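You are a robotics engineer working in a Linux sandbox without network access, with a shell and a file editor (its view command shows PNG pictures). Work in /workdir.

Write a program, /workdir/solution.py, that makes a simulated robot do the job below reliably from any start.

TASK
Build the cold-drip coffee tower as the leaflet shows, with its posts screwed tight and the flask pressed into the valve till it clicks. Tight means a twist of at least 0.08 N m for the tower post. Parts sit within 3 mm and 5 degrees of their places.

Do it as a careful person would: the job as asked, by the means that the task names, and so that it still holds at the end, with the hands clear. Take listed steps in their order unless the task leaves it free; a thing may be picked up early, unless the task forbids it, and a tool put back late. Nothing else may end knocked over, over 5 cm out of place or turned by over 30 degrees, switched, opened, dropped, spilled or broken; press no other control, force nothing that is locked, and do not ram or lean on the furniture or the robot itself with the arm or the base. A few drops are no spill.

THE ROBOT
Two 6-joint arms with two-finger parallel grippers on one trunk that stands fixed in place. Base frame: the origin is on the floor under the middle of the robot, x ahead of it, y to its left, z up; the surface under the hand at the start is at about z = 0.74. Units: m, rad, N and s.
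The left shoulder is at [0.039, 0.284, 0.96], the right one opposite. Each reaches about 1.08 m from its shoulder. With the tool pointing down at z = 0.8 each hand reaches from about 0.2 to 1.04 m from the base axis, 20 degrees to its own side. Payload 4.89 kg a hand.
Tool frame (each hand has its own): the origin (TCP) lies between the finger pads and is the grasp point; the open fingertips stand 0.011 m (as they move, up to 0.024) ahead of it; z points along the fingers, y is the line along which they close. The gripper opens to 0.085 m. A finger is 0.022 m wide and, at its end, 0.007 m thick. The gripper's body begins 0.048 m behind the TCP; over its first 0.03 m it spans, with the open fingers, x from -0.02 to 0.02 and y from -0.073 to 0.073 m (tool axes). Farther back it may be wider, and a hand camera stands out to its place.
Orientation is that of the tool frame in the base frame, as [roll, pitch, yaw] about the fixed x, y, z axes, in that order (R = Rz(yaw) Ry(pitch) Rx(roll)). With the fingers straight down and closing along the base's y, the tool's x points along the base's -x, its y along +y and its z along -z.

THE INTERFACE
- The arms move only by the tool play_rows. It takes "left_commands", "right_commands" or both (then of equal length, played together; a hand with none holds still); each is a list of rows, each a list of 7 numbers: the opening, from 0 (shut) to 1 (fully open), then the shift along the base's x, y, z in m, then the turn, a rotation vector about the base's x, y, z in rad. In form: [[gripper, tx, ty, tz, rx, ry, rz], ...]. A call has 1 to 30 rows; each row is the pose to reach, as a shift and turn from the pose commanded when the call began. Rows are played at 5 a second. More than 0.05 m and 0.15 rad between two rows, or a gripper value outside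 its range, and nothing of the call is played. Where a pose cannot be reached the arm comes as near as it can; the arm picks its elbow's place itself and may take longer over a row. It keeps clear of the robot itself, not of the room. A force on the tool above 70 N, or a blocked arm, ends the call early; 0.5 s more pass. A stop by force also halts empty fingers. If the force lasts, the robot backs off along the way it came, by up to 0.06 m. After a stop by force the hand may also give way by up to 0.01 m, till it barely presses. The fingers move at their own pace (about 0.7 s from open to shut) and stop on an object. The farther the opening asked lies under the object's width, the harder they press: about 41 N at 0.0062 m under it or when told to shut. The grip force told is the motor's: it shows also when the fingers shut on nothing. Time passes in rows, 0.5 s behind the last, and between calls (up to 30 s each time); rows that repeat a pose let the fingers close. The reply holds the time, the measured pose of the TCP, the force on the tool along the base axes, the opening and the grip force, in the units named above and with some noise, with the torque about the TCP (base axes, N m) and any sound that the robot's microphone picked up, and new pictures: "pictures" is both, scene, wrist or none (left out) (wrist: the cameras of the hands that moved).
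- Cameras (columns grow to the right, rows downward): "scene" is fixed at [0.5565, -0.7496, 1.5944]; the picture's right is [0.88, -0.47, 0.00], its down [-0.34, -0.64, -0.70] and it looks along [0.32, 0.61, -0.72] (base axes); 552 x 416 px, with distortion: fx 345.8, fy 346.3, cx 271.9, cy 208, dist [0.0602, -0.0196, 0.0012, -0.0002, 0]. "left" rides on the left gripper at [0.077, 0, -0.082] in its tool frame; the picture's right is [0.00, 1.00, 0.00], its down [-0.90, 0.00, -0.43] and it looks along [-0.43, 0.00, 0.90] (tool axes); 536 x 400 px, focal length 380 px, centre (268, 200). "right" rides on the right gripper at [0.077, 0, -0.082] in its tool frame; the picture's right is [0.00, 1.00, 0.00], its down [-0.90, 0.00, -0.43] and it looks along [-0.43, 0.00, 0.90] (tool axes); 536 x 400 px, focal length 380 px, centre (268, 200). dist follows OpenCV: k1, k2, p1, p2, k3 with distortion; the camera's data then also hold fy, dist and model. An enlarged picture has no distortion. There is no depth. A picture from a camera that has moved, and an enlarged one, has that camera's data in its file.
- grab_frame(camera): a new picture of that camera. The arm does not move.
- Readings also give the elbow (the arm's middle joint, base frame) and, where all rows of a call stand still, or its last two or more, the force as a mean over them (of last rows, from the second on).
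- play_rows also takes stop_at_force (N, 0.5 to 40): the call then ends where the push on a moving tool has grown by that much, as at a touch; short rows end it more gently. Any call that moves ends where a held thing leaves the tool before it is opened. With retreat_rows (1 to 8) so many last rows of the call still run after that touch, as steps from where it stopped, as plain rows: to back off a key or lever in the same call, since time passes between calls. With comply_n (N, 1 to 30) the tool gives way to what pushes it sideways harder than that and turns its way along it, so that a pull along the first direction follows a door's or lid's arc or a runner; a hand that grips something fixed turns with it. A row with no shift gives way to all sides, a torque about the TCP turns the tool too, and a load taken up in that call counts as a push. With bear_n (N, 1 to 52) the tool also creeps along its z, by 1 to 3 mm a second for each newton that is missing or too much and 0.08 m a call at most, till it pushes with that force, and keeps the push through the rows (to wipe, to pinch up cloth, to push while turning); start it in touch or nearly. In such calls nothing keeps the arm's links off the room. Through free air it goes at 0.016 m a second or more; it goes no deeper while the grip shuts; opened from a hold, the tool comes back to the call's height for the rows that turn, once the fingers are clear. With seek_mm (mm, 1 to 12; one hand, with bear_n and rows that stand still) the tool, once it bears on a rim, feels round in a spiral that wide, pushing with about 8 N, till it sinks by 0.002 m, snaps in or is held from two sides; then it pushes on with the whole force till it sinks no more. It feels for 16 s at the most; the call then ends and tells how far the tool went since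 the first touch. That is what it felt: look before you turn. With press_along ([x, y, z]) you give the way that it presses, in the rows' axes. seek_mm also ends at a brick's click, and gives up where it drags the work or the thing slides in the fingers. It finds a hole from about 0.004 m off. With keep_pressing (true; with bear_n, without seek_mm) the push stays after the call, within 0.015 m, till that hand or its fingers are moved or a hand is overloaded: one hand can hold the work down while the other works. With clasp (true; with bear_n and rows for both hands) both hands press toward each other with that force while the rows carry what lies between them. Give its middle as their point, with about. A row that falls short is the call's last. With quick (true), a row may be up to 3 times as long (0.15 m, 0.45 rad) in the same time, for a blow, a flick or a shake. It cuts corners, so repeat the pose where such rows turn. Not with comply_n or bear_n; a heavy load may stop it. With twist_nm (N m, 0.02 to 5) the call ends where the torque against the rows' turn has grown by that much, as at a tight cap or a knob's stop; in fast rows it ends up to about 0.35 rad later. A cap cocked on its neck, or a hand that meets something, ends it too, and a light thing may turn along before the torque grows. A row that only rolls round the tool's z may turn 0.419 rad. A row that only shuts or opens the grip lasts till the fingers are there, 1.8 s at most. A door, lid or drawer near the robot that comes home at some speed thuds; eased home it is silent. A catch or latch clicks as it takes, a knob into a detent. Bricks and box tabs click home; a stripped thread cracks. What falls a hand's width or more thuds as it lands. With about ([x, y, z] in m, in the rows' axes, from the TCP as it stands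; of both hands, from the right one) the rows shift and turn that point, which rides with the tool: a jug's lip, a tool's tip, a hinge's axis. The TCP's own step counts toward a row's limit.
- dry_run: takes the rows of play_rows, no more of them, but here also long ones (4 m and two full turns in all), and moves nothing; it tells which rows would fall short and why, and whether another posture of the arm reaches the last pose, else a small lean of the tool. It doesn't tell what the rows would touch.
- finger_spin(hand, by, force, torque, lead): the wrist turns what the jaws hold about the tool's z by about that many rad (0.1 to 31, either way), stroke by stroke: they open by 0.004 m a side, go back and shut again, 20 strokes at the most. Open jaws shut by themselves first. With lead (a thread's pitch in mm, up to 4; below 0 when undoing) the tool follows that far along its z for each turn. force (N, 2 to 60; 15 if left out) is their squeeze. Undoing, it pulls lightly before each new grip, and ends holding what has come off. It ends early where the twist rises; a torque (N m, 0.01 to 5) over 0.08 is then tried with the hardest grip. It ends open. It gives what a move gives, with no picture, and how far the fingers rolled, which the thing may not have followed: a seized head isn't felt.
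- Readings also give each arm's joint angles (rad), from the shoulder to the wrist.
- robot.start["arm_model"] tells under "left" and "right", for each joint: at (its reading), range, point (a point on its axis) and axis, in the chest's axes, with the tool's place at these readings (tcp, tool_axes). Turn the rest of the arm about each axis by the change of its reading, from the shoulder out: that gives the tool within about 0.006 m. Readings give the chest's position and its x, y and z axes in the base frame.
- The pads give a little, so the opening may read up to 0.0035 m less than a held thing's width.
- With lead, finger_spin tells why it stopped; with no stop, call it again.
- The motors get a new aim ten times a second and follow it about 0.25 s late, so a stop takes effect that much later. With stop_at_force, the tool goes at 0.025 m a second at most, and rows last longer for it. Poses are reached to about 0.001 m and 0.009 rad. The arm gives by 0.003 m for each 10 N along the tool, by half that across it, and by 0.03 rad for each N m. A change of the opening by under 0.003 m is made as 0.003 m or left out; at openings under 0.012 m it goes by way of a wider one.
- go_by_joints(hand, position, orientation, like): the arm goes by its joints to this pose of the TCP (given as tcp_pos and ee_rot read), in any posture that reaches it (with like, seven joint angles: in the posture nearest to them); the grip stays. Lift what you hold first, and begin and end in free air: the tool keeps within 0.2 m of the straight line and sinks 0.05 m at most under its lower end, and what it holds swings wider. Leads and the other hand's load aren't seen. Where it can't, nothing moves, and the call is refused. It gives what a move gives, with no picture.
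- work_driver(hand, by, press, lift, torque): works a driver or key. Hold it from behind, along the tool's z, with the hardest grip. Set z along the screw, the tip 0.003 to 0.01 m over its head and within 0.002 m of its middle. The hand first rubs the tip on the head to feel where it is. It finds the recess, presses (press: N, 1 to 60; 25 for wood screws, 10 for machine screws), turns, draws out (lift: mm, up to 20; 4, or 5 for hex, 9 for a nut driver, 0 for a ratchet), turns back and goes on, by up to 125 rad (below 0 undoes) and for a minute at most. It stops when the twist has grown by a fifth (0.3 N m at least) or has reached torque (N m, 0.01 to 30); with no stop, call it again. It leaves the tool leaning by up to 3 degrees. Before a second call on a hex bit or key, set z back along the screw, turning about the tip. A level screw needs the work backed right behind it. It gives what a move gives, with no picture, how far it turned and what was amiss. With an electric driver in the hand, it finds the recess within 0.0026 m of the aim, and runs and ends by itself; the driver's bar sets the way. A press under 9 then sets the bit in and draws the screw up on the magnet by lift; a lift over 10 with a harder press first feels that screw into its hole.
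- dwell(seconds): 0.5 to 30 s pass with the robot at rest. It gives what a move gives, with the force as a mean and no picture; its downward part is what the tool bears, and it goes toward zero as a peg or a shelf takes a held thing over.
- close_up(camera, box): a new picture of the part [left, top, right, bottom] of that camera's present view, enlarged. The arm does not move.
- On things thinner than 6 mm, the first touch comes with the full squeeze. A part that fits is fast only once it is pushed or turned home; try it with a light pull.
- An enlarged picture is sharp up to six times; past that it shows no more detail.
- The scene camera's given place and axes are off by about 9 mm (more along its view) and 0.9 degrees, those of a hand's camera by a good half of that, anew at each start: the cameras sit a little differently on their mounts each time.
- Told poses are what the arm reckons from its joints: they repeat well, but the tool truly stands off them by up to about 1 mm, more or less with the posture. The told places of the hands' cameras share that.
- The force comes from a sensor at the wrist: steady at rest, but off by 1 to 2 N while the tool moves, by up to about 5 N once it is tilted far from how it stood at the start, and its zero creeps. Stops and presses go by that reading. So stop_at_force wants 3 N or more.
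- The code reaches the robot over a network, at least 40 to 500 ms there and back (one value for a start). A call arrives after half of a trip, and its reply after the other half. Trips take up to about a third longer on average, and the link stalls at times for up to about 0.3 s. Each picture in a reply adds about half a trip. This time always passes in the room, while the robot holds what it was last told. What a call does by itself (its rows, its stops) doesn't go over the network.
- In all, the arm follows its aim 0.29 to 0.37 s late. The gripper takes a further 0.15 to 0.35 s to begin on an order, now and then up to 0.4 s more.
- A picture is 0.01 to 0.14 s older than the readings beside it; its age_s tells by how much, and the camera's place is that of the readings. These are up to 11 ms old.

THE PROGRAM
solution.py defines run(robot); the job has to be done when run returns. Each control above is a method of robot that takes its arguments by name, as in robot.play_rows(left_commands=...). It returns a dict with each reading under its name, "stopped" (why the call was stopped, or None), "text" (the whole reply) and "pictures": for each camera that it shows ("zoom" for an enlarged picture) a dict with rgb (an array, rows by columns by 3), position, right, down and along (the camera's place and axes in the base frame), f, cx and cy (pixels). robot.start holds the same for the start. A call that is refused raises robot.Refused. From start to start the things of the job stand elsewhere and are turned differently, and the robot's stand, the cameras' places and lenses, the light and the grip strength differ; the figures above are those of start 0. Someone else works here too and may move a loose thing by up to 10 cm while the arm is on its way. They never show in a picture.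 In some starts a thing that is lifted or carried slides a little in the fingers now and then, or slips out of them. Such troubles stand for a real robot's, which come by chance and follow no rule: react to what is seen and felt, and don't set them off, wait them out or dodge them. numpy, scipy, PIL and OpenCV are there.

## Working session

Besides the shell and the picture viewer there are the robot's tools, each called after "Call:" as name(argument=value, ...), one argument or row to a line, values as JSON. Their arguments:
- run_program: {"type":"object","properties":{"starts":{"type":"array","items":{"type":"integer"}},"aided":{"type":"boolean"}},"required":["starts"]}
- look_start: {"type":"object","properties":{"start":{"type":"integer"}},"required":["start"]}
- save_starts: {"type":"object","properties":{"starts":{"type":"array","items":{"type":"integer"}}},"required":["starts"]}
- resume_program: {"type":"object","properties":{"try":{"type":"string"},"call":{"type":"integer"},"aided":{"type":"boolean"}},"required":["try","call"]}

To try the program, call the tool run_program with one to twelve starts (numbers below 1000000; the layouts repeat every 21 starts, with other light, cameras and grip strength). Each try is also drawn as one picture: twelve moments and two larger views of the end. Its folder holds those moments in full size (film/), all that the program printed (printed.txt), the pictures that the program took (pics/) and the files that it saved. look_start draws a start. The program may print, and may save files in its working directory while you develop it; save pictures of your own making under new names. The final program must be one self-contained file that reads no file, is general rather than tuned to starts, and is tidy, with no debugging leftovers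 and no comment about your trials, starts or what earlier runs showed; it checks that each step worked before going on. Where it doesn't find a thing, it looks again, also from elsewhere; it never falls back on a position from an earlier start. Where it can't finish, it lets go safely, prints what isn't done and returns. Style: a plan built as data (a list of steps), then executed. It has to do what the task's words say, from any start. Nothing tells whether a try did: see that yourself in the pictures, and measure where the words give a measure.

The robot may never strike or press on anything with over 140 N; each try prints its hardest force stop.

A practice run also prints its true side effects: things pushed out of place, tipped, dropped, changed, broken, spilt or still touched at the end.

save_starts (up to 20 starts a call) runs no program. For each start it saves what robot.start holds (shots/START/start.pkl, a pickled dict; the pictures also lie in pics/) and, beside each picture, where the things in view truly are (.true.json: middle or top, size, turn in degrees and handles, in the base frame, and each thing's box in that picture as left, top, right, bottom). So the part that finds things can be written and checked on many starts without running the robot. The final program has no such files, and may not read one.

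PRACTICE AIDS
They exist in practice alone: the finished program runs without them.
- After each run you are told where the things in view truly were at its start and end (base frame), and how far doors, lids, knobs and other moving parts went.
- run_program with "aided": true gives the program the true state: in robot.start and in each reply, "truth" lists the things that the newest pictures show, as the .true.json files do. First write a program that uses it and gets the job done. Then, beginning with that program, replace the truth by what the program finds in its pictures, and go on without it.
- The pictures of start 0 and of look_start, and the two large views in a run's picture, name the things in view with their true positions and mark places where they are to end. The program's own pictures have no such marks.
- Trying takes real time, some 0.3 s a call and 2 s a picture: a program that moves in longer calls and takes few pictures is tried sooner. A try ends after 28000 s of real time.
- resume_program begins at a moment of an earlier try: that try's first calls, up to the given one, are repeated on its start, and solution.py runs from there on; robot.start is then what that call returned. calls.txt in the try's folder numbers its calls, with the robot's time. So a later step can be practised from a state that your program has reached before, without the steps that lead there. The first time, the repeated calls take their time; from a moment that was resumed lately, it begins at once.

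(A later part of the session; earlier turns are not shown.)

```bash
cd /workdir; sed -n 330,600p src/i_build.py; cat src/j_plan.py; cat dev.py; cat v/tweak37.py
```

```text
        if move:
            self.relay(thing, move)
        return bool(move)

    def make_room(self, thing):
        """Puts aside a loose part that stands close to this one, and tells whether there was one."""
        ends = thing.pose.place([0 * UP, thing.kind.height * UP])
        return self.clear_away(lambda other: other is not thing and other.kind is not POST
                               and self.bench.gaps(ends[0], ends[1:], other)[0] < 0.08)

    def clear_away(self, is_in_the_way):
        """Puts aside one of the loose parts that are in the way, and tells whether it did."""
        for step, thing, later, part in foresee(self.bench, self.base.pose.p, self.undone()):
            move = is_in_the_way(thing) and plan_relay(self.bench, thing, self.base.pose.p, later, part, step)
            if move:
                self.relay(thing, move)
                return True
        return False

    def dig_out(self, thing):
        """Takes the tower down till a part that has fallen on its base can be put aside."""
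        for step in [step for step in self.plan[::-1] if step in self.done and step.onto]:
            if step.part is POST or not self.put_aside(self.done[step], step):
                return
            self.forget_undone()
            thing.state = 'lost'
            self.find_lost()
            if self.clear_away(lambda other: other is thing):
                return

    def uncover(self, step):
        """Takes the parts of the later steps off the tower again."""
        for later in self.plan[:self.plan.index(step):-1]:
            self.find_lost()
            for thing in self.bench.all(later.part) if later.onto else ():
                if near_goal(self.bench, later, thing) and not self.put_aside(thing, later):
                    raise Trouble('no way to take the %s off' % thing.kind.name)
            self.forget_undone()

    def aim_at(self, arm, step, view=None):
        """Looks at the load and the tower, and sets the load right above its place."""
        if not view:
            view = self.look(arm)
            self.check_hold(arm, view)
        if arm.imprint.is_lost:
            raise Trouble('the %s has turned in the fingers' % step.part.name)
        self.sight_tower(view)
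        things = bearers(self.bench, step)
        place = goal(self.bench, step)
        if step.onto is not BASE:
            ghosts = [Thing(thing.kind, thing.pose) for thing in things]
            body = fit([Body(ghosts, STANDING, Pose(place.p))], [view], self.bench.present(*things), (3, 2))
            say('  bearer', (ghosts[0].pose.p - things[0].pose.p)[:2] / MM, 'merit', body.merit, body.marks)  # DEV
            show(view, ghosts, self.bench.present(*things))  # DEV
            place = place.shifted((ghosts[0].pose.p - things[0].pose.p).clip(-0.0015, 0.0015) * (body.merit > 0.5))
        above = arm.holding_at(Pose(np.r_[place.p[:2], arm.load.pose.p[2]], place.R))
        self.check_way(arm, [above, arm.holding_at(place)])
        arm.shift(above)
        arm.way_out = Pose(np.r_[arm.aim.p[:2], arm.way_out.p[2]], arm.aim.R)
        return place

    def seat(self, arm, step, view):
        """Aims, from near by in the end, and feels the load into its place. After a miss it looks again."""
        hover = step.inside * MM + 0.05
        for spread in (0, 0.001, 0.0015, 0.0025):
            place, view = self.aim_at(arm, step, view), None
            if arm.load.pose.p[2] - place.p[2] > hover + 0.05:
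                if arm.feel(arm.holding_at(place.shifted(hover * UP)), 6):
                    raise Trouble('the hand met the tower')
                place = self.aim_at(arm, step)
            if step.part is POST:
                self.gauge(arm, place)
            if any(self.lower(arm, place.shifted(offset), step) for offset in probe_offsets(spread)):
                return
            self.withdraw(arm, place.p[2] + hover)
        self.tower_in_doubt = True
        raise Trouble('the %s does not go into its place' % step.part.name)

    def gauge(self, arm, place):
        """Touches the base beside the hole with the post, which tells how far it reaches below the fingers."""
        base = self.base.pose
        spot = Pose(base.p + 0.85 * (place.p - base.p) * [1, 1, 0] + BASE.height * UP)
        arm.shift(arm.holding_at(Pose(np.r_[spot.p[:2], arm.load.pose.p[2]])))
        if not arm.feel(arm.holding_at(spot.shifted(0.006 * UP))):
            if not arm.feel(arm.holding_at(spot.shifted(-0.03 * UP)), 4, 0.002):
                raise Trouble('the post does not reach the base')
        say('  gauge', (arm.load.pose.p - spot.p) / MM)  # DEV
        arm.hold = arm.hold.shifted((spot.p - arm.load.pose.p)[2] * arm.pose.R[2])
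        arm.nudge(0.003 * UP)

    def lower(self, arm, place, step):
        """Lowers the load over this place and gives way to sideways pushes. Tells whether it went all the way.

        Only a post is felt down to its seat. Other parts stop a hair short of it, which leaves the tower at rest."""
        def height():
            return arm.load.pose.p[2] - place.p[2]
        inside, last = step.inside * MM, -0.005 if step.part is POST else 0.001
        slack, fine = min(0.003, inside / 2) + 0.008 * (step.part is FLASK), np.clip(inside / 6, 0.002, 0.005)
        arm.nudge((arm.holding_at(place).p - arm.aim.p) * [1, 1, 0])
        free, blocks = arm.force, 0
        for _ in range(24):
            before = height()
            end, stride = (inside + 0.004, 0.005) if before > inside + 0.008 else (last, fine)
            if not arm.feel(arm.aim.shifted((end - before) * UP), 4, stride):
                say('  lower', False, (arm.load.pose.p - place.p) / MM, 'push', arm.force - free)  # DEV
                if end == last:
                    return True
                continue
            arm.nudge(-0.001 * UP)
            push = arm.force - free
            say('  lower', True, (arm.load.pose.p - place.p) / MM, 'push', push)  # DEV
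            blocked = push[2] > (1 if height() < slack else 2) or before - height() < 0.0005
            if height() < (slack if blocked else last + 0.001):
                arm.nudge(0.0007 * UP)
                return True
            if blocked and height() > inside + 0.005:
                raise Trouble('the hand met the tower')
            sideways = push * [1, 1, 0]
            blocks += blocked
            on_posts = step.part.sides and height() < inside - 0.006
            if blocks > (10 if on_posts else 3) or blocked and not on_posts and norm(sideways) < 1.2:
                break
            if norm(sideways) > 1.2:
                arm.nudge(0.0015 * blocked * UP + sideways * (0.0007 / norm(sideways) if blocked else 0.00015))
            if blocked and on_posts:
                arm.wiggle(min(0.001 + 0.0004 * blocks, 0.003), GIVE * (push[2] - 4))
        arm.nudge(0.005 * UP)
        return False

    def press_flask(self, step):
        """Seats the flask and presses it home."""
        (flask,), (valve,), views = self.bench.all(FLASK), self.bench.all(VALVE), []
        if not flask.clicked:
            if self.has_slipped_in(flask, step):
                flask.state = 'loose'
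            arm = self.bring(step)
            self.press(arm)
            self.let_go(arm)
            views.append(self.look(arm))
        self.confirm(valve, self.join(flask, valve, step), views)
        self.forget_undone()

    def press(self, arm):
        """Presses the load down, harder each time, till it clicks. The push is kept upright as it grows."""
        free = arm.force
        for force in PRESSES:
            if not arm.load.clicked:
                upright = 0.0001 * (arm.force - free) * [1, 1, 0]
                arm.shift(arm.aim.shifted(upright - GIVE * (force - arm.force[2]) * UP), 0.003)
                say('  press', arm.load.pose.p, arm.force, arm.width / MM, arm.reply.get('heard'))  # DEV
        arm.shift(arm.aim.shifted(GIVE * max(arm.force[2], 0) * UP), 0.01)
        say('  eased', arm.load.pose.p, arm.force)  # DEV
        if not arm.load.clicked:
            raise Trouble('the flask did not click')

    def join(self, flask, valve, pressing):
        """From the click on, the flask and the valve are one part, which has the valve's step. Gives that step."""
        self.bench.things.remove(flask)
        valve.kind, pressing.part, pressing.onto, self.done[pressing] = DRIPPER, None, None, None
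        for step in self.plan:
            if step.onto is FLASK:
                step.onto, step.height = DRIPPER, step.height + pressing.height
        step = next(step for step in self.plan if step.part is VALVE)
        step.part = DRIPPER
        return step

    def confirm(self, thing, step, views):
        """Tells whether a part is in its place, from the side too if the given view doesn't show that."""
        thing.state = 'loose'
        for count in range(4):
            if count == len(views):
                point = goal(self.bench, step).place(thing.kind.middle)
                views.append(self.look_at(point, 0.3, (0.6, 0.9) if count % 2 else (0.4, 0.7), views))
                self.sight_tower(views[-1])
            thing.pose = alike(thing, goal(self.bench, step))
            ghost = Thing(thing.kind, thing.pose)
            body = fit([Body([ghost], STANDING, Pose(thing.pose.p))], views[-1:], self.bench.present(thing), (5, 3, 2))
            say('confirm', thing.kind.name, (ghost.pose.p - thing.pose.p) / MM, 'merit', body.merit, body.support, body.marks)  # DEV
            show(views[-1], [ghost], self.bench.present(thing))  # DEV
            coloured = body.found or 'glass' in thing.kind.probes
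            if coloured and body.merit > 0.4 and norm(ghost.pose.p - thing.pose.p) < 0.004:
                thing.state = 'built'
                return True
        thing.state = 'lost'
        return False

    def inspect(self, step):
        """Looks from two sides whether a part that others cover still sits in its place, neither raised nor leaning."""
        thing, views = self.bench.all(step.part)[0], []
        for _ in range(2):
            views.append(self.look_at(thing.middle, 0.3, (1.1, 1.25), views))
        others = self.bench.present(thing)
        upright, free = (fit([Body([replace(thing)], spread, Pose(thing.middle))], views, others, reaches)
                         for spread, reaches in ((STANDING, (5, 3, 2)), (ANY_WAY, (12, 8, 4, 2))))
        moved = norm(free.things[0].pose.place(thing.kind.skin) - thing.pose.place(thing.kind.skin), axis=1).max()
        say('inspect', upright.merit, upright.marks, free.merit, free.marks, 'moved', moved / MM)  # DEV
        show(views[-1], upright.things, self.bench.present(thing))  # DEV
        if upright.marks >= 25 and (upright.merit < 0.25 or moved > 0.006 and free.merit > upright.merit + 0.15):
            thing.state = 'askew'
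            raise Trouble('the %s has left its place' % thing.kind.name)

    def screw_post(self, step):
        """Turns the post by its shaft till the twist rises. A rise before the thread has run in is tried again."""
        post, options = self.done[self.plan[self.plan.index(step) - 1]], []
        tools = (post.pose @ grips(POST)[0].tool).spun(np.arange(24) * np.pi / 12)
        for arm in self.arms.values():
            cost = awkwardness(Space(arm.side, self.bench.drums(), hand_spheres(WIDE)), [tools])
            cost += norm(tools.p - arm.pose.p, axis=1) + 0.05 * norm(turn_of(tools.R @ arm.pose.R.T), axis=1)
            options.append((arm, tools, cost))
        arm, tool = cheapest(options, 'the post is out of reach')
        arm.set_opening(WIDE)
        self.travel(arm, tool)
        stop, stops, rolled = None, 0, 0
        while rolled < 30 and stops < (1 if rolled > FEWEST_RADIANS else 3):
            stop = arm.call('finger_spin', hand=arm.side, by=31 - rolled, force=25, torque=TIGHT, lead=LEAD)
            stops, rolled = stops + bool(stop), rolled + max(abs(arm.reply['fingers rolled']), 1)
        say('screwed', arm.side, stop, rolled, (arm.pose.p - tool.p) / MM)  # DEV
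        arm.set_opening(WIDE)
        if not stop or 'torque' not in stop:
            raise Trouble('the post did not come tight')
        post.pose = post.pose.shifted(-THREAD_DEPTH * UP)
        self.sight_tower(self.look_at(self.base.middle, 0.48, (0.0, 0.2, 0.4)), TURNED)
        return post

    def stand_back(self, step):
        self.park(*self.arms.values())

    def forget_undone(self):
        for step, thing in list(self.done.items()):
            if thing and thing.state != 'built':
                del self.done[step]

    def recover(self):
        """Gets the hands clear, and puts a part that is still held back where it was taken from."""
        self.forget_undone()
        self.bench.shunned[self.last_grip] += 0.7
        for arm in list(self.arms.values()) * 2:
            if arm.load and arm.width < arm.opening + 0.002:
                arm.load.state, arm.load = 'lost', None
            try:
                if arm.load and arm.way_out:
                    self.withdraw(arm, arm.load.pose.p[2] + arm.way_out.p[2] - arm.pose.p[2])
                self.leave(arm)
                if arm.load:
                    self.put_back(arm)
            except Trouble as trouble:
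                print('while getting clear:', trouble)

    def give_up(self):
        """Lowers a part that is still held till it touches, lets go of it, and moves the hands clear."""
        for arm in self.arms.values():
            with suppress(Trouble):
                if arm.load:
                    arm.way_out = arm.aim
                    arm.feel(arm.aim.shifted((TABLE - arm.pose.p[2]) * UP), 3.5)
                    self.let_go(arm)
            with suppress(Trouble):
                self.park(arm)
# ---------------------------------------------------------------- the leaflet's steps

FIT, SCREW = Builder.fit_part, Builder.screw_post
PLAN = [
    Step('find the parts', Builder.survey),
    Step('set the base in its place', Builder.place_base),
    Step('stand the first post in its hole', FIT, POST, BASE, height=20, inside=4, corner=0),
    Step('screw the first post tight', SCREW),
    Step('stand the second post in its hole', FIT, POST, BASE, height=20, inside=4, corner=1),
    Step('screw the second post tight', SCREW),
    Step('stand the third post in its hole', FIT, POST, BASE, height=20, inside=4, corner=2),
    Step('screw the third post tight', SCREW),
    Step('put the carafe in the recess', FIT, CARAFE, BASE, height=18, inside=6),
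    Step('put the funnel on the carafe', FIT, FUNNEL, CARAFE, height=92.5, inside=7),
    Step('slide the large holder down the posts', FIT, LARGE_HOLDER, POST, height=134.5, inside=162.5),
    Step('put the cup in the large holder', FIT, CUP, LARGE_HOLDER, height=-3, inside=18),
    Step('lay the spreader in the cup', FIT, SPREADER, CUP, height=73.5, inside=24),
    Step('check the funnel under the cup', Builder.inspect, FUNNEL),
    Step('put the small holder on the posts', FIT, SMALL_HOLDER, POST, height=270, inside=27),
    Step('cap the first post', FIT, FINIAL, POST, height=285, inside=12, corner=0),
    Step('cap the second post', FIT, FINIAL, POST, height=285, inside=12, corner=1),
    Step('cap the third post', FIT, FINIAL, POST, height=285, inside=12, corner=2),
    Step('put the valve in the small holder', FIT, VALVE, SMALL_HOLDER, height=-9, inside=24),
    Step('check the funnel once more', Builder.inspect, FUNNEL),
    Step('press the flask into the valve till it clicks', Builder.press_flask, FLASK, VALVE, height=31, inside=20),
    Step('put the lid on the flask', FIT, LID, FLASK, height=117, inside=8),
    Step('check the funnel a last time', Builder.inspect, FUNNEL),
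    Step('move the hands clear', Builder.stand_back),
]
ATTEMPTS = 7


def run(robot):
    builder, attempts = Builder(robot, PLAN), Counter()
    restore(builder)  # DEV
    while builder.undone() and not any(arm.load for arm in builder.arms.values()):
        step = builder.undone()[0]
        if attempts[step] == ATTEMPTS:
            break
        attempts[step] += 1
        checkpoint(builder, step)  # DEV
        try:
            builder.done[step] = step.action(builder, step)
            builder.just_found.clear()
            builder.bench.shunned.clear()
        except (Trouble, ValueError, LookupError) as trouble:
            print('%s: %s' % (step.words, trouble))
            say('TROUBLE', trouble, '' if isinstance(trouble, Trouble) else __import__('traceback').format_exc())  # DEV
            builder.recover()
    if builder.undone():
        builder.give_up()
        print('not done:', '; '.join(step.words for step in builder.undone()))
# ---- development helpers (not part of the final program)
import pickle, time
class View0:
    def __init__(s, arm, pic): s.pic=pic
def keep(name, arm, pic=None, **more):
    pic = pic or arm.reply['pictures'][arm.side]
    pickle.dump(dict(pic=pic, side=arm.side, tcp=arm.pose.p, R=arm.pose.R, width=arm.width, truth=arm.reply.get('truth'), **more), open(name+'.pkl','wb'))
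    cv2.imwrite(name+'.png', pic['rgb'][..., ::-1])
KINDS = {'weighted tower base':BASE,'tower post':POST,'glass carafe':CARAFE,'china funnel':FUNNEL,'large cup holder':LARGE_HOLDER,'small cup holder':SMALL_HOLDER,'grounds cup':CUP,'drip spreader':SPREADER,'brass finial':FINIAL,'drip valve':VALVE,'water flask':FLASK,'flask lid':LID}
def true_things(truth):
    out=[]
    for t in truth:
        k=KINDS.get(t['name'])
        if not k: continue
        c=np.array(t['centre'],float); yaw=np.radians(t['yaw']); R=yawed(yaw+np.pi/2)
        if t['tilt']>2 and k is FLASK and t.get('handles'):
            a=np.array(t['handles'][0])-c; R=swing(UP,a/norm(a))
        p=c-R@UP*k.height/2
        if k in (LARGE_HOLDER,SMALL_HOLDER): p=p-R@[0.0185,0,0]
        if t['tilt']==0 and abs(p[2]-TABLE)<0.001: p[2]=TABLE
        out.append(Thing(k,Pose(p,R)))
    return out
class FakeArm:
    def __init__(s, side): s.side=side; s.mount=CAMERA; s.table_tint=None; s.dazzled=False
def load_views(pattern, arms=None):
    import glob
    arms = arms or {s:FakeArm(s) for s in SIDES}; out=[]
    for f in sorted(glob.glob(pattern)):
        d=pickle.load(open(f,'rb')); a=arms[d['side']]; a.pose=Pose(d['tcp'],d['R']); a.width=d['width']
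        v=View(a,d['pic']); v.raw=d['pic']['rgb']; v.name=f.split('/')[-1][:-4]; v.data=d; out.append(v)
    return out
def overlay(view, things, others=(), scale=2, reach=2, crop=None):
    im=cv2.resize(view.raw,None,fx=scale,fy=scale,interpolation=cv2.INTER_CUBIC); allp=[]
    for t in things:
        for P,N,c in view.outline(t,view.hulls({*things,*others})):
            if not len(P): continue
            uv=view.project(t.pose.place(P)); q,g,h=view.edges(uv,N,c,reach); allp.append(uv)
            for a,b,k,m in zip(uv,q,g,h):
                ok=k*m>0.35 and norm(a-b)<1.5
                cv2.circle(im,tuple((((a+.5)*scale-.5)*8).round().astype(int)),8,(0,255,0) if ok else (0,200,255) if k>0.5 and norm(a-b)<1 else (255,0,255),-1,shift=3)
    if crop and allp:
        c=(np.vstack(allp).min(0)+np.vstack(allp).max(0))/2*scale
        im=cv2.getRectSubPix(im,(crop,crop),tuple(map(float,c.round())))
    return im[::-1,::-1]
def sheet(ims, cols, name='v/a.png'):
    h=max(i.shape[0] for i in ims); w=max(i.shape[1] for i in ims); M=np.zeros(((len(ims)+cols-1)//cols*h,cols*w,3),np.uint8)
    for k,i in enumerate(ims): M[k//cols*h:k//cols*h+i.shape[0],k%cols*w:k%cols*w+i.shape[1]]=i
    cv2.imwrite(name,M[...,::-1])
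LOG=[]
STATE=dict(n=0,calls=0,quiet=False,shown=0)
def say(*a):
    if STATE['quiet']: return
    def f(x):
        if isinstance(x,np.ndarray): return '['+' '.join(('%.3f' if 0.4<abs(x.ravel()[-1])<1.3 and x.size==3 and 0.4<x[0]<1.2 and 0.73<x[2]<1.3 and abs(x[1])<0.8 else '%.1f')%v for v in x.ravel())+']'
        if isinstance(x,(float,np.floating)): return '%.2f'%x
        return str(x)
    with open('log.txt','a') as o: print('%d/%d'%(STATE['calls'],STATE['n']),*map(f,a),file=o)
def note(*a):
    with open('trace.txt','a') as o: print('     ',*[x.round(1) if isinstance(x,np.ndarray) else x for x in a],file=o)
def trace(arm,control,k):
    r=arm.reply; rows=k.get(arm.side+'_commands',[[0]*7]); extra={a:b for a,b in r.items() if not a.startswith(('left','right','chest')) and a not in ('text','pictures','time_s','truth') and b is not None}
    with open('trace.txt','a') as o: print(STATE['calls'],'t%.0f'%r['time_s'],arm.side[0],control[:6],len(rows),(np.array(rows[-1][1:4])/MM).round(1),'p',(arm.pose.p/MM).round(1),'F',arm.force,'T',r[arm.side+'_ft_torque'],'w%.1f'%(arm.width/MM),str(extra)[:150] if extra else '',file=o)
def errors(arm):
    out=[]; T=true_things(arm.reply.get('truth') or [])
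    for t in STATE['builder'].bench.things:
        c=[u for u in T if u.kind is t.kind]
        if c and t.state in ('held','built'):
            u=min(c,key=lambda u:norm(u.middle-t.middle)); e=(u.middle-t.middle)/MM
            if t.state=='held' or norm(e)>1.8: out.append('%s%s %s t%.0f'%('*'*(t.state=='held'),t.kind.name[:5],e.round(1),[x['tilt'] for x in arm.reply['truth'] if KINDS.get(x['name']) is t.kind and norm(np.array(x['centre'])-u.middle)<0.03][0]))
    if out: say('    true-est',*out)
def remember(arm):
    STATE['n']+=1; pic=arm.reply['pictures'][arm.side]
    pickle.dump(dict(pic=pic,side=arm.side,tcp=arm.pose.p,R=arm.pose.R,width=arm.width,mount=(arm.mount.p,arm.mount.R),tint=arm.table_tint,
        truth=arm.reply.get('truth'),things=[(t.kind.name,t.pose.p,t.pose.R,t.state) for t in STATE['builder'].bench.things]),open('view%03d.pkl'%STATE['n'],'wb'))
    STATE['raw']=pic['rgb']; errors(arm)
def show(view,things,others):
    view.raw=STATE['raw']; im=overlay(view,things,others,scale=1); STATE['shown']+=1
    im=np.ascontiguousarray(im); cv2.putText(im,'%d %s'%(STATE['n'],things[0].kind.name),(4,392),0,0.6,(255,255,0),2)
    cv2.imwrite('fit%03d_%03d.jpg'%(STATE['n'],STATE['shown']),im[...,::-1],[cv2.IMWRITE_JPEG_QUALITY,92])
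def audit(b):
    say('mounts',*[(CAMERA.inverse()@a.mount).p/MM for a in b.arms.values()],[(t.kind.name,t.middle.round(3)[:2].tolist()) for t in b.bench.things if t.kind in (FLASK,BLOCK)])
ALLK={k.name:k for k in (BASE,POST,CARAFE,FUNNEL,LARGE_HOLDER,SMALL_HOLDER,CUP,SPREADER,FINIAL,VALVE,FLASK,LID,RACK,BLOCK,LEAFLET,DRIPPER)}
def checkpoint(b,step):
    k=b.plan.index(step); say('== step',k,step.words,'t',max(a.reply['time_s'] for a in b.arms.values()),'cpu',round(time.process_time()),'MB',__import__('resource').getrusage(0).ru_maxrss//1024)
    T=b.bench.things
    pickle.dump(dict(things=[(t.kind.name,t.pose.p,t.pose.R,t.state) for t in T],edge=b.bench.edge,calls=STATE['calls'],n=STATE['n'],
        arms={s:(a.mount.p,a.mount.R,a.table_tint,a.opening) for s,a in b.arms.items()},done={b.plan.index(s):(T.index(t) if t in T else None) for s,t in b.done.items()}),open('state%02d_%d.pkl'%(k,STATE['calls']),'wb'))
def load_state(b,f):
    d=pickle.load(open(f,'rb')) if isinstance(f,str) else f; T=[Thing(ALLK[n],Pose(p,R),s) for n,p,R,s in d['things']]
    b.bench.things,b.bench.edge=T,d['edge']
    if len(d.get('leaflet',())):
        l=d['leaflet'][0]; back=np.cross(UP,l[3:6]); T.append(Thing(LEAFLET,Pose(l[:3]-0.01*UP-0.0545*back,yawed(bearing(back))),'fixed'))
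    for s,(p,R,tint,o) in d['arms'].items(): a=b.arms[s]; a.mount,a.table_tint,a.opening=Pose(p,R),tint,o
    if b.bench.all(DRIPPER): T.append(Thing(FLASK,T[0].pose)); b.done={}; b.join(T[-1],b.bench.all(DRIPPER)[0],next(s for s in b.plan if s.part is FLASK))
    b.done={b.plan[k]:(None if i is None else T[i]) for k,i in d['done'].items()}; STATE['calls'],STATE['n']=d['calls'],d['n']
RESUME=None
def restore(b):
    STATE['builder']=b
    class Counting:
        def __init__(s,r): s.r=r; s.Refused=r.Refused
        def __getattr__(s,name):
            def f(**k):
                STATE['calls']+=1; return getattr(s.r,name)(**k)
            return f
    for a in b.arms.values(): a.robot=Counting(a.robot)
    if RESUME:
        import base64; load_state(b,pickle.loads(base64.b64decode(RESUME)))
def load_view(f):
    d=pickle.load(open(f,'rb')); a=FakeArm(d['side']); a.pose=Pose(d['tcp'],d['R']); a.width=d['width']; a.mount=Pose(*d['mount']); a.table_tint=d['tint']
    v=View(a,d['pic']); v.raw=d['pic']['rgb']; v.things=[Thing(ALLK[n],Pose(p,R),s) for n,p,R,s in d['things']]; v.truth=d['truth']; return v
def wire(v,pose,profiles,box,scale=4):
    x0,y0,x1,y1=box; im=cv2.resize(v.raw[y0:y1,x0:x1],None,fx=scale,fy=scale,interpolation=cv2.INTER_CUBIC).astype(float)
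    im=np.clip((im-im.mean())*1.8+130,0,255).astype(np.uint8)
    for prof,col in profiles:
        uv=v.project(pose.place(np.vstack([ring(*p) for p in prof]))); h=cv2.convexHull(uv.astype(np.float32))[:,0]
        for a,b in zip(h,np.roll(h,-1,0)):
            for s in np.arange(0,1,5/max(norm(b-a),5)):
                q=a+(b-a)*s; cv2.circle(im,tuple((((q-[x0,y0]+.5)*scale-.5)*8).round().astype(int)),8,col,-1,shift=3)
    return im[::-1,::-1]
def builder_of(f):
    b=Builder.__new__(Builder); b.bench,b.plan,b.arms=Bench(),[replace(s) for s in PLAN],{s:FakeArm(s) for s in SIDES}; load_state(b,f); return b
def plan_view(bench,marks=(),size=700):
    im=np.full((int(size*.62),size,3),230,np.uint8); k=size/1.5
    px=lambda p:np.c_[(0.85-p[:,1])*k,(1.3-p[:,0])*k].round().astype(np.int32)
    cv2.polylines(im,[px(bench.edge)],True,(0,0,0))
    for t in bench.present():
        for s in t.kind.solids: cv2.polylines(im,[cv2.convexHull(px(t.pose.place(s.points)))],True,(160,60,0))
        cv2.putText(im,t.kind.name[:3],tuple(px(t.middle[None])[0].tolist()),0,0.4,(0,0,200))
    for m in marks: cv2.polylines(im,[px(np.atleast_2d(m))],False,(0,160,0),2) if np.ndim(m)>1 else cv2.circle(im,tuple(px(m[None])[0].tolist()),3,(255,0,0),-1)
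    return im
def desc(m): return '%s%d%s:%.1f'%(m.side[0],np.degrees(np.arccos(-m.grip.tool.R[2,2])).round(),'u' if m.grip.tool.R[2,0]<=0 else 'o',m.cost) if m else 'NONE'
def verify(b,thing,views):
    tr=[x for x in views[-1].arm.reply.get('truth') or [] if KINDS.get(x['name']) is thing.kind]
    if tr: x=min(tr,key=lambda x:norm(x['centre']-thing.middle)); say('    true-est',(x['centre']-thing.middle)/MM,'true tilt',x['tilt'])
    show(views[-1],[thing],b.bench.present(thing))
_inspect = Builder.inspect
STATE['force'] = 1
def forced(self, step):
    _inspect(self, step)
    if 'last' in step.words and STATE.pop('force', 0):
        self.uncover(next(s for s in self.plan if s.part is SPREADER))
        raise Trouble('forced')
for s in PLAN:
    if s.action is _inspect: s.action = forced
```

```bash
cd /workdir; sed -n 1,183p src/c_parts.py; cat v/fall2.py; cat v/tweak33.py
```

```text
# ---------------------------------------------------------------- the parts (in mm, z up from the lowest point)

HOLE_CIRCLE = 74
THIRDS = np.arange(3) * 2 * np.pi / 3


@dataclass
class Solid:
    """A convex piece of a part. The drums are the cylinders that stand for it as an obstacle."""
    colour: str
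    points: np.ndarray
    drums: list


def ring(radius, z, at=(0, 0), count=48):
    angles = np.arange(count) * 2 * np.pi / count
    radius *= 1 + np.pi ** 2 / 3 / count ** 2
    return np.c_[at[0] + radius * np.cos(angles), at[1] + radius * np.sin(angles), np.full(count, z)] * MM


def turned(colour, *profile):
    """A solid of revolution from pairs of radius and height."""
    radii, heights = np.array(profile, float).T * MM
    levels = np.linspace(heights[0], heights[-1], 2 + int(np.ptp(radii) / 0.006))
    drums = [[0, 0, (low + high) / 2, *UP, np.interp(np.linspace(low, high), heights, radii).max(), (high - low) / 2]
             for low, high in zip(levels, levels[1:])]
    return Solid(colour, np.vstack([ring(*pair) for pair in profile]), drums)


def rod(radius, low, high):
    return [(radius, z) for z in np.linspace(low, high, 8)]


def bulb(radius):
    return [(radius * np.sin(angle), 64.3 - radius * np.cos(angle)) for angle in np.linspace(0.28, 2.2, 12)]


def vessel(outer, inner, top):
    """Glass, which shows its colour only within its inner wall, and a neck in a sleeve."""
    return [turned(None, *outer), replace(turned('glass', *inner), drums=[]),
            turned('tan', (24.5, top - 18.8), (24.5, top - 4)), turned(None, (24, top - 4), (24, top))]


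def moved(solids, by):
    return [Solid(solid.colour, solid.points + by, [drum + np.r_[by, np.zeros(5)] for drum in solid.drums])
            for solid in solids]


def hole(radius, z, at=(0, 0)):
    return Solid('hole', ring(radius, z, at, 24), [])


def box(length, width, height):
    corners = [(x, y, z) for x in (-length / 2, length / 2) for y in (-width / 2, width / 2) for z in (0, height)]
    drums = [[x * MM, y * MM, height / 2 * MM, *UP, 0.023, height / 2 * MM]
             for x in np.linspace(18 - length / 2, length / 2 - 18, round(length / 35)) for y in (-17, 17)]
    return Solid('pine', np.array(corners) * MM, drums)


def easel(half_length=215, height=300, lean=0.45):
    """A sheet that leans back along x from its lower edge."""
    face = [(lean * z - 4, y, z) for y in np.linspace(-half_length, half_length, 12) for z in np.linspace(0, height, 8)]
    drums = [[(50 + lean * z) * MM, 0, z * MM, 0, 1, 0, 0.045, (half_length + 10) * MM] for z in range(10, height, 45)]
    return Solid('white', np.array(face + [(170, y, 0) for y in (-half_length, half_length)]) * MM, drums)


def holder(hub_radius, half_width=13.8, height=15):
    points = np.vstack([ring(half_width, z, (x, 0), 32) for x in (20, 47, HOLE_CIRCLE) for z in (0, height)])
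    return [turned('wood', (hub_radius, 0), (hub_radius, height))] + [
        Solid('wood', points @ yawed(angle).T,
              [[*(level(angle) * out + UP * height / 2) * MM, *UP, 0.0145, height / 2 * MM] for out in (40, 57, 74)])
        for angle in THIRDS]


def spread_out(points, spacing):
    """As few of the points as leave no gap wider than the spacing."""
    chosen, gaps = [], np.ones(len(points))
    while gaps.max() > spacing:
        chosen.append(points[gaps.argmax()])
        gaps = np.minimum(gaps, norm(points - chosen[-1], axis=1))
    return np.array(chosen)


@dataclass
class Zone:
    """Where the jaws can take a part: its width there, the fingertips' lowest height and the way out from its axis."""
    width: float
    floor: float
    out: float = 0


class Kind:
    """A kind of part. It is round, or looks the same from a number of sides."""

    def __init__(self, name, solids, *zones, sides=0, leans=()):
        self.name, self.solids, self.zones, self.sides, self.leans = name, solids, zones, sides, leans
        self.points = np.vstack([solid.points for solid in solids])
        self.drums = np.array([drum for solid in solids for drum in solid.drums])
        self.height, self.radius = self.points[:, 2].max(), norm(self.points[:, :2], axis=1).max()
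        self.skin = spread_out(self.points, min(0.02, self.height / 2 + self.radius / 8))
        self.middle = np.array([0, 0, self.height / 2])
        colours = [solid.colour for solid in solids if solid.colour not in (None, 'step')]
        self.probes = {colour: self.inner_points(colour) for colour in colours}

    def inner_points(self, colour):
        inner = []
        for points in [solid.points for solid in self.solids if solid.colour == colour]:
            shrunk = (points - points.mean(0)) * np.clip(1 - 0.01 / (np.ptp(points, axis=0) + 1e-6), 0.2, 1)
            inner += [points.mean(0) + shrunk, points.mean(0) + shrunk / 2]
        extent = np.sort(np.ptp(np.vstack(inner), axis=0))
        return spread_out(np.vstack(inner), min(extent[2] / 6, extent[1] + 0.001))

    def resting(self, tilt):
        """Its pose on the table, leaning by that much."""
        return Pose((TABLE - (self.points @ pitched(tilt)[2]).min()) * UP, pitched(tilt))

    @cached_property
    def stances(self):
        """The poses in which it may come to rest."""
        if self.sides or self.leans:
            return [self.resting(tilt) for tilt in self.leans or [0]]
        profile = np.c_[norm(self.points[:, :2], axis=1), self.points[:, 2]]
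        hull = cv2.convexHull(np.vstack([profile, profile * [-1, 1]]).round(4).astype(np.float32))[:, 0]
        sides = np.roll(hull, -1, 0) - hull
        return [self.resting(np.arctan2(abs(up), out)) for out, up in sides if up >= 0 and np.hypot(out, up) > 0.014]


BASE = Kind('base', [turned('wood', (96, 0), (96, 22.5), (95.5, 23.5), (94.5, 24))]
            + [hole(4.5, 24, HOLE_CIRCLE * level(angle)) for angle in THIRDS], sides=3)
POST = Kind('post', [turned(None, (4, 0), (4, 7.5)), turned('black', *rod(9, 7.5, 134.5)),
                     turned('black', *rod(6.5, 134.5, 269), (5.5, 270)),
                     turned('black', (4, 270), (4, 295.5), (2.7, 297)),
                     Solid('step', ring(9, 134.5), []), Solid('step', ring(6.5, 269), [])],
            Zone(13, 240), Zone(18, 105), Zone(18, 70), Zone(13, 150), leans=[np.pi / 2])
CARAFE = Kind('carafe', vessel([(37, 0), (37, 38), (24, 80.5)], [(34, 4), (34, 38), (21, 80.5)], 100), Zone(49, 82))
FUNNEL = Kind('funnel', [turned('white', (20.3, 0), (20.3, 7)), turned('white', (27, 7), (27, 21), (26, 22))],
              Zone(54, 4))
LARGE_HOLDER = Kind('large holder', holder(36.7), Zone(27.6, 2, 48), sides=3)
SMALL_HOLDER = Kind('small holder', holder(28.6), Zone(27.6, 2, 42), sides=3)
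CUP = Kind('cup', [turned(None, (20, 0), (20, 18)), turned('grounds', (24.8, 21), (24.8, 74)),
                   turned('glass', (28, 18), (28, 98))], Zone(56, 74))
SPREADER = Kind('spreader', [turned('steel', (24, 0), (24, 3)), turned('steel', (6, 3), (6, 43), (5, 44))],
                Zone(12, 26))
FINIAL = Kind('finial', [turned('brass', (9, 0), (9, 18.5), (8.5, 20.7), (7.2, 22.3), (4.5, 23.2))], Zone(18, 4))
VALVE = Kind('valve', [turned('brass', (11.5, 0), (11.5, 24)), turned('brass', (19, 24), (19, 51.2), (18.2, 52))],
             Zone(38, 28))
FLASK = Kind('flask', [turned('red', (10.7, 0), (11.8, 1.5), (11.8, 21)),
                       *vessel(bulb(42.5) + [(24, 104.5)], bulb(39.1) + [(21, 104)], 125)],
             Zone(49, 105), leans=np.radians([65, 83, 101]).tolist())
DRIPPER = Kind('flask on its valve', VALVE.solids + moved(FLASK.solids[1:], 31 * MM * UP), Zone(49, 136))
LID = Kind('lid', [turned('wood', (20.3, 0), (20.3, 8)), turned('wood', (26, 8), (26, 17.3), (25.1, 19.2), (23, 20))],
           Zone(52, 3))
RACK = Kind('rack', [box(170, 70, 40)], sides=2)
RACK_PLACES = np.array([(x, 0, 6) for x in (-55, 0, 55)]) * MM
FULL_RACK = Kind('rack of posts', sum((moved(POST.solids, place) for place in RACK_PLACES), RACK.solids), sides=2)
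BLOCK = Kind('block', [box(70, 70, 24), hole(12.5, 24)], sides=4)
LEAFLET = Kind('leaflet', [easel()])


@dataclass(eq=False)
class Thing:
    """Its state is one of loose, held, lost, built, askew and fixed."""
    kind: Kind
    pose: Pose
    state: str = 'loose'
    clicked: bool = False

    @property
    def middle(self):
        return self.pose.place(self.kind.middle)

    def drums(self):
        drums = self.kind.drums
        return np.c_[self.pose.place(drums[:, :3]), drums[:, 3:6] @ self.pose.R.T, drums[:, 6:]]

    def settled(self, stances):
        """Its pose in the stance that it is nearest to, and how far its skin would move to get there."""
        options, skin = [], self.kind.skin
        for stance in stances:
            R = swing(self.pose.axis, yawed(bearing(-self.pose.axis)) @ stance.axis) @ self.pose.R
            pose = Pose(np.r_[self.middle[:2], stance.place(self.kind.middle)[2]] - R @ self.kind.middle, R)
            options.append((pose, norm(pose.place(skin) - self.pose.place(skin), axis=1).max()))
        return min(options, key=lambda option: option[1])
"""fall2.py KINDS N MODE [seed]: a part lies fallen (MODE near: against a fixed thing; any: anywhere; far: far out). Can the step be done?"""
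import sys
args=sys.argv[1:]; sys.argv=sys.argv[:1]
exec(open('dry.py').read().split('for S in map')[0])
def search(s,t,v):
    if t.pose.tilt>0.01 and abs(t.pose.tilt-TIPPING)<0.05: t.pose=Pose(np.r_[t.middle[:2],TABLE])
    t.state='loose'; return True
Bench.search=search; Bench.review=lambda *a:None; verify=lambda *a:None
def quick_find(s,t): search(s.bench,t,None); s.just_found.add(t)
Hands.find_again=quick_find
Builder.seat=lambda *a:None; Builder.confirm=lambda s,t,*a:(setattr(t,'state','built'),True)[1]
if hasattr(Builder,'shove'):
    sh=Builder.shove
    def shove(s,t):
        p=t.middle; r=sh(s,t); OUT.append('SHOVE%d'%(norm(t.middle-p)/MM)); return r
    Builder.shove=shove
STATE['quiet']=True
rng=np.random.default_rng(int(args[3]) if len(args)>3 else 0); fails=0; total=0
for name in args[0].split(','):
  kind=ALLK[name]; print(name,'stances',[int(np.degrees(s.tilt).round()) for s in kind.stances])
  for trial in range(int(args[1])):
    S=rng.choice([44,48,50,59,60,61,62,67,70,74]); k=rng.choice([i for i,s in enumerate(PLAN) if s.part is kind and s.onto])
    f=sorted(glob.glob('runs/036_start%d/state%02d_*.pkl'%(S,k)))[0]
    R=Fake(pickle.load(open('shots/1001/start.pkl','rb'))); R.o={}; OUT=[]; t0=time.process_time()
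    b=Builder(R,PLAN); load_state(b,f)
    for arm in b.arms.values(): arm.pose=arm.aim=R.pose[arm.side]=parking(arm.side)
    t=next_part(b.bench,b.plan[k]); fallen=[s for s in kind.stances if s.tilt>0.01] or kind.stances
    fixed=np.vstack([x.drums() for x in b.bench.things if x.state in ('fixed','built')]); home=t.middle
    for _ in range(20000):
        st=fallen[rng.integers(len(fallen))]; c=np.array([*rng.uniform([0.55,-0.65],[1.1,0.7]),0]); pose=Pose(c,yawed(rng.uniform(0,6.28)))@st.shifted(-st.place(kind.middle)*[1,1,0])
        if norm((c-home)[:2])>0.25: continue
        P=pose.place(kind.points)
        if pose.tilt<float(os.environ.get('TILT',9)) and depth_outside(P,b.bench.drums(t)).min()>-0.002 and b.bench.margin(P).min()>0 and (args[2]!='near' or depth_outside(P,fixed).min()<0.008): break
    t.pose=pose; near=min(b.bench.present(t),key=lambda o:depth_outside(P,o.drums()).min()); gap=depth_outside(P,near.drums()).min(); im=plan_view(b.bench); res=''
    for a in range(2):
        try: b.fetch(b.plan[k]); res+=' OK'; break
        except (Trouble,LookupError) as e:
            res+=' ['+str(e)[:24]+']'; b.recover()
    total+=1; fails+=not res.endswith('OK')
    print('  %d S%d k%d'%(trial,S,k),c[:2].round(2),'tilt %d head %d gap %d %s'%(np.degrees(pose.tilt),np.degrees(bearing(pose.axis)),gap/MM,near.kind.name),','.join(o.split()[-1] for o in OUT),res,'cpu %.0f'%(time.process_time()-t0),flush=True)
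    if not res.endswith('OK'): cv2.imwrite('v/fall_%s_%d.png'%(name[:3],trial),im[...,::-1])
print('fails',fails,'of',total)
_inspect, _restore, _seat, _plan_move, _View = Builder.inspect, restore, Builder.seat, plan_move, View
def forced(self, step):
    _inspect(self, step)
    if 'last' in step.words and STATE.pop('force', 0):
        self.uncover(next(s for s in self.plan if s.part is SPREADER))
        raise Trouble('forced')
for s in PLAN:
    if s.action is _inspect: s.action = forced
def seat(self, arm, step, view):
    if step.part is FUNNEL and STATE.pop('dig', 0):
        thing, base = arm.load, self.base.pose
        spots = [Pose(base.p + 0.068 * level(a + base.yaw + d) + 0.024 * UP) for a in THIRDS for d in (0.75, -0.75, 1.05)]
        for pose in spots:
            stop = Stop(self.bench, thing, pose, False)
            if stop.options(arm.side, arm.grip)[1].min() < np.inf:
                self.set_down(arm, stop); say('INDUCED on the base', pose.p); STATE['hem'] = 1
                thing.state = 'lost'
                raise Trouble('induced')
    return _seat(self, arm, step, view)
Builder.seat = seat
def plan_move(start, end):
    if STATE.get('hem') and start.kind is FUNNEL:
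        if STATE['builder'].bench.all(CARAFE)[0].state == 'built': return None
        STATE['hem'] = 0
    return _plan_move(start, end)
class View(_View):
    def __init__(self, arm, picture):
        if STATE.get('dazzle') and arm.side == 'left':
            gain = STATE.setdefault('gain', 285 / np.median(picture['rgb'][90:280, 130:-130]))
            picture['rgb'] = np.clip(picture['rgb'] * np.float32(gain), 0, 255).astype(np.uint8)
        super().__init__(arm, picture)
def restore(b):
    _restore(b)
    base = [t['centre'] for t in b.arms['left'].reply.get('truth') or [] if 'base' in t['name']]
    near = lambda x, y: bool(base) and norm(np.array(base[0][:2]) - [x, y]) < 0.004
    STATE['force'], STATE['dig'], STATE['dazzle'] = near(0.795, 0.005), near(0.868, 0.009), near(0.847, 0.012)
    say('tweak', STATE['force'], STATE['dig'], STATE['dazzle'])
```

```bash
cd /workdir; export OMP_NUM_THREADS=1; ./mk.sh final; awk 'length>120{print FILENAME": "FNR": "length}' solution.py; python3 -m pyflakes solution.py 2>&1 | head; wc solution.py; cat src/e_arm.py; sed -n 150,230p src/b_robot_shape.py
```

```text
solution.py: 1382: 121
python3.13: No module named pyflakes
  2355  13988 118102 solution.py
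# ---------------------------------------------------------------- one arm

GIVE = 0.00055


class Slipped(Trouble):
    """The held part has left the fingers."""


class Arm:
    def __init__(self, robot, side):
        self.robot, self.side = robot, side
        self.mount, self.table_tint, self.dazzled = CAMERA, None, False
        self.load = self.grip = self.hold = self.imprint = self.origin = self.way_out = None
        self.read(robot.start)
        self.opening = min(self.width, FULL_OPENING)

    def read(self, reply):
        def reading(name):
            return np.array(reply['%s_%s' % (self.side, name)], float)
        self.reply, heard = reply, reply.get('heard') or ''
        self.pose = Pose(reading('tcp_pos'), Rotation.from_euler('xyz', reading('ee_rot')).as_matrix())
        self.aim, self.width, self.force = self.pose, float(reading('gripper_width')), reading('ft_force')
        if self.load:
            self.load.pose = self.pose @ self.hold
            self.load.clicked |= 'snap' in heard or 'click' in heard

    @property
    def holds_post_by_tip(self):
        return self.load.kind is POST and self.width < 0.01

    def call(self, control, **arguments):
        try:
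            self.read(getattr(self.robot, control)(**arguments))
        except self.robot.Refused as refusal:
            raise Trouble('%s was refused: %s' % (control, refusal))
        trace(self, control, arguments)  # DEV
        stop = self.reply['stopped']
        if self.load and ('left the tool' in (stop or '') or self.width < self.opening + 0.002):
            raise Slipped('the %s slipped out of the fingers' % self.load.kind.name)
        return stop

    def rows(self, steps, **options):
        """Plays rows of shift and turn from the pose last aimed at, and tells why they were stopped, if they were."""
        rows, aim = np.c_[np.full(len(steps), self.opening / FULL_OPENING), steps], self.aim
        stop = self.call('play_rows', **{self.side + '_commands': rows.tolist()}, **options)
        if any('out of reach' in key for key in self.reply):
            raise Trouble('the %s arm fell short' % self.side)
        if not stop and 'bear_n' not in options:
            aim = Pose(aim.p + rows[-1, 1:4], turn(rows[-1, 4:]) @ aim.R)
            self.aim = aim if norm(aim.p - self.pose.p) < 0.002 + GIVE * norm(self.force) else self.pose
            note('off', (self.pose.p - aim.p) / MM, turn_of(self.pose.R @ aim.R.T) / MM)  # DEV
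        return stop

    def play(self, poses, **options):
        """Takes the tool through the poses, one a row."""
        while len(poses.p):
            steps = np.c_[poses.p - self.aim.p, turn_of(poses.R @ self.aim.R.T)][:30]
            count = np.r_[norm(steps[:, 3:], axis=1) < 2.3, False].argmin()
            stop = self.rows(steps[:count], **options)
            if stop:
                return stop
            poses = poses[count:]
        return None

    def follow(self, path, strides):
        """Runs along a dense path by at most the given stride a row, easing in and out."""
        turns = norm(turn_of(path.R[1:] @ np.swapaxes(path.R[:-1], 1, 2)), axis=1)
        due = np.r_[0, np.cumsum(np.maximum(norm(np.diff(path.p, axis=0), axis=1) / strides, turns / 0.115) + 1e-6)]
        times = np.r_[0, np.linspace(0, due[-1], int(due[-1]) + 2), due[-1]]
        times = np.minimum((times[1:-1] + times[2:]) / 2, due[-1])
        places = np.stack([np.interp(times, due, along) for along in path.p.T], 1)
        stop = self.play(Pose(places, Slerp(due, Rotation.from_matrix(path.R))(times).as_matrix()))
        if stop:
            raise Trouble('the %s arm was stopped: %s' % (self.side, stop))

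    def shift(self, goal, stride=0.015):
        self.follow(straight(self.aim, goal), stride)

    def holding_at(self, pose):
        """The tool's pose that puts the load in this pose, or in one that is only turned about the load's axis."""
        return alike(self.load, pose) @ self.hold.inverse()

    def nudge(self, by):
        """A small shift, after which the force is read at rest."""
        self.rows([[*by, 0, 0, 0]] * 3)
        self.force = np.array(self.reply.get(self.side + '_mean force', self.force))

    def wiggle(self, size, rise):
        """Shifts the load to and fro and turns it about its axis, less and less, so that what holds it lines up."""
        phases = np.arange(1, 25) * np.pi / 4
        sizes, axis = size * np.minimum(1, np.linspace(2, 0, 24)), self.load.pose.p
        shifts = sizes[:, None] * np.c_[np.sin(phases), np.sin(phases * 2 / 3), 0 * phases] + rise * UP
        turns = yawed(sizes / (HOLE_CIRCLE * MM) * np.sin(phases * 4 / 3))
        self.play(Pose(axis + shifts, turns) @ self.aim.shifted(-axis))

    def feel(self, goal, force=5.0, stride=0.005):
        """Goes straight towards the goal till the tool meets that force, and tells whether it did."""
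        return bool(self.play(straight(self.aim, goal, stride)[1:], stop_at_force=force))

    def set_opening(self, opening):
        self.opening = float(np.clip(opening, 0, FULL_OPENING))
        self.rows(np.zeros((2, 6)))

    def look(self):
        self.rows(np.zeros((1, 6)), pictures='wrist')
        remember(self)  # DEV
        return View(self, self.reply['pictures'][self.side])


def alike(thing, pose):
    """The pose, turned about its axis as near to the thing's own as the part's shape allows."""
    spin = Pose(pose.p, pose.R.T @ swing(thing.pose.axis, pose.axis) @ thing.pose.R).yaw
    return pose.spun(spin - wrapped(spin, 2 * np.pi / thing.kind.sides) if thing.kind.sides else spin)

class Roadmap:
    """Ways between two tool poses. A state is the tool's place and the share of the turns that is done."""

    def __init__(self, space, ends, turns):
        self.space, self.ends, self.turns = space, ends, turns
        self.scale = np.array([1, 1, 1, 0.08 * norm(turns, axis=1).sum()])
        self.end_gaps, self.room = space.clearance(ends), ROOMY

    def poses(self, states):
        first, second = (turn(states[:, 3:] * whole) for whole in self.turns)
        return Pose(states[:, :3], second @ first @ self.ends.R[0])

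    def is_clear(self, states):
        need = np.full(len(states), self.room)
        for end, gap in zip(self.ends.p, self.end_gaps):
            need = np.minimum(need, max(gap - 0.002, -0.004) + 0.2 * norm(states[:, :3] - end, axis=1))
        return self.space.clearance(self.poses(states)) >= need

    def between(self, a, b):
        count = int(max(norm(b[:3] - a[:3]) / 0.012, abs(b[3] - a[3]) * self.scale[3] / 0.008)) + 1
        return np.linspace(a, b, count + 1)[1:]

    def is_open(self, a, b):
        return self.is_clear(self.between(a, b)).all()

    def waypoints(self, spread, random):
        """States above the two ends and the line between them, and all around."""
        low, high = self.ends.p.min(0), self.ends.p.max(0)
        line = [[*place[:2], low[2] + rise, share] for place in np.linspace(*self.ends.p, 6) for share in (0, 0.5, 1)
                for rise in (0, 0.04, 0.1, 0.2, high[2] - low[2] + 0.03, high[2] - low[2] + 0.15)]
        cloud = random.uniform([*(low - spread), -0.2], [*(high + spread), 1.2], (250, 4))
        cloud[:, 2:] = cloud[:, 2:].clip([low[2], 0], [np.inf, 1])
        states = np.vstack([line, cloud[(cloud[:, 0] > 0.42) & (cloud[:, 0] < max(0.95, high[0]))]])
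        return states[self.is_clear(states)][:200]

    def way_through(self, states, risk, longest):
        """The states along the cheapest way from the first to the second by links up to that long, if there is one."""
        weights = risk(states[:, :3]) if risk else np.ones(len(states))
        lengths = norm((states[:, None] - states) * self.scale, axis=-1)
        costs = np.where(lengths < longest, lengths * (weights[:, None] + weights) / 2 + 0.02, np.inf)
        way = cheapest_chain(costs, lambda i, j: self.is_open(states[i], states[j]))
        return [states[0], *chain(*(self.between(states[i], states[j]) for i, j in zip(way, way[1:])))] if way else []

    def route(self, risk):
        """Finds a way by short links, and then cuts its corners."""
        ends, random = np.c_[self.ends.p, [0, 1]], np.random.default_rng(0)
        if not risk and self.is_open(*ends):
            return self.poses(np.vstack([ends[0], self.between(*ends)]))
        for spread, self.room in ((0.08, ROOMY), (0.2, ROOMY), (0.1, 0.012), (0.3, 0.007)):
            way = self.way_through(np.vstack([ends, self.waypoints(spread, random)]), risk, 0.25)
            if way:
                return self.poses(np.array(self.way_through(np.vstack([ends, *way[3:-3:3]]), risk, np.inf) or way))
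        return None


def cheapest_chain(costs, is_open, budget=1200):
    """A* from node 0 to node 1 over all links, which are only checked when they are needed."""
    to_go = costs[:, 1] * (np.arange(len(costs)) != 1)
    for _ in range(8):
        to_go = (costs + to_go).min(1).clip(None, to_go)
    queue, came_from = [(0.0, 0.0, 0, None)], {}
    while queue and budget:
        _, so_far, node, before = heapq.heappop(queue)
        if node in came_from:
            continue
        if before is not None:
            budget -= 1
            if not is_open(before, node):
                continue
        came_from[node] = before
        if node == 1:
            way = [1]
            while way[0]:
                way.insert(0, came_from[way[0]])
            return way
        for other in set(np.flatnonzero(costs[node] + to_go < np.inf)) - set(came_from):
            total = so_far + costs[node, other]
            heapq.heappush(queue, (total + 1.2 * to_go[other], total, other, node))
    return None
```

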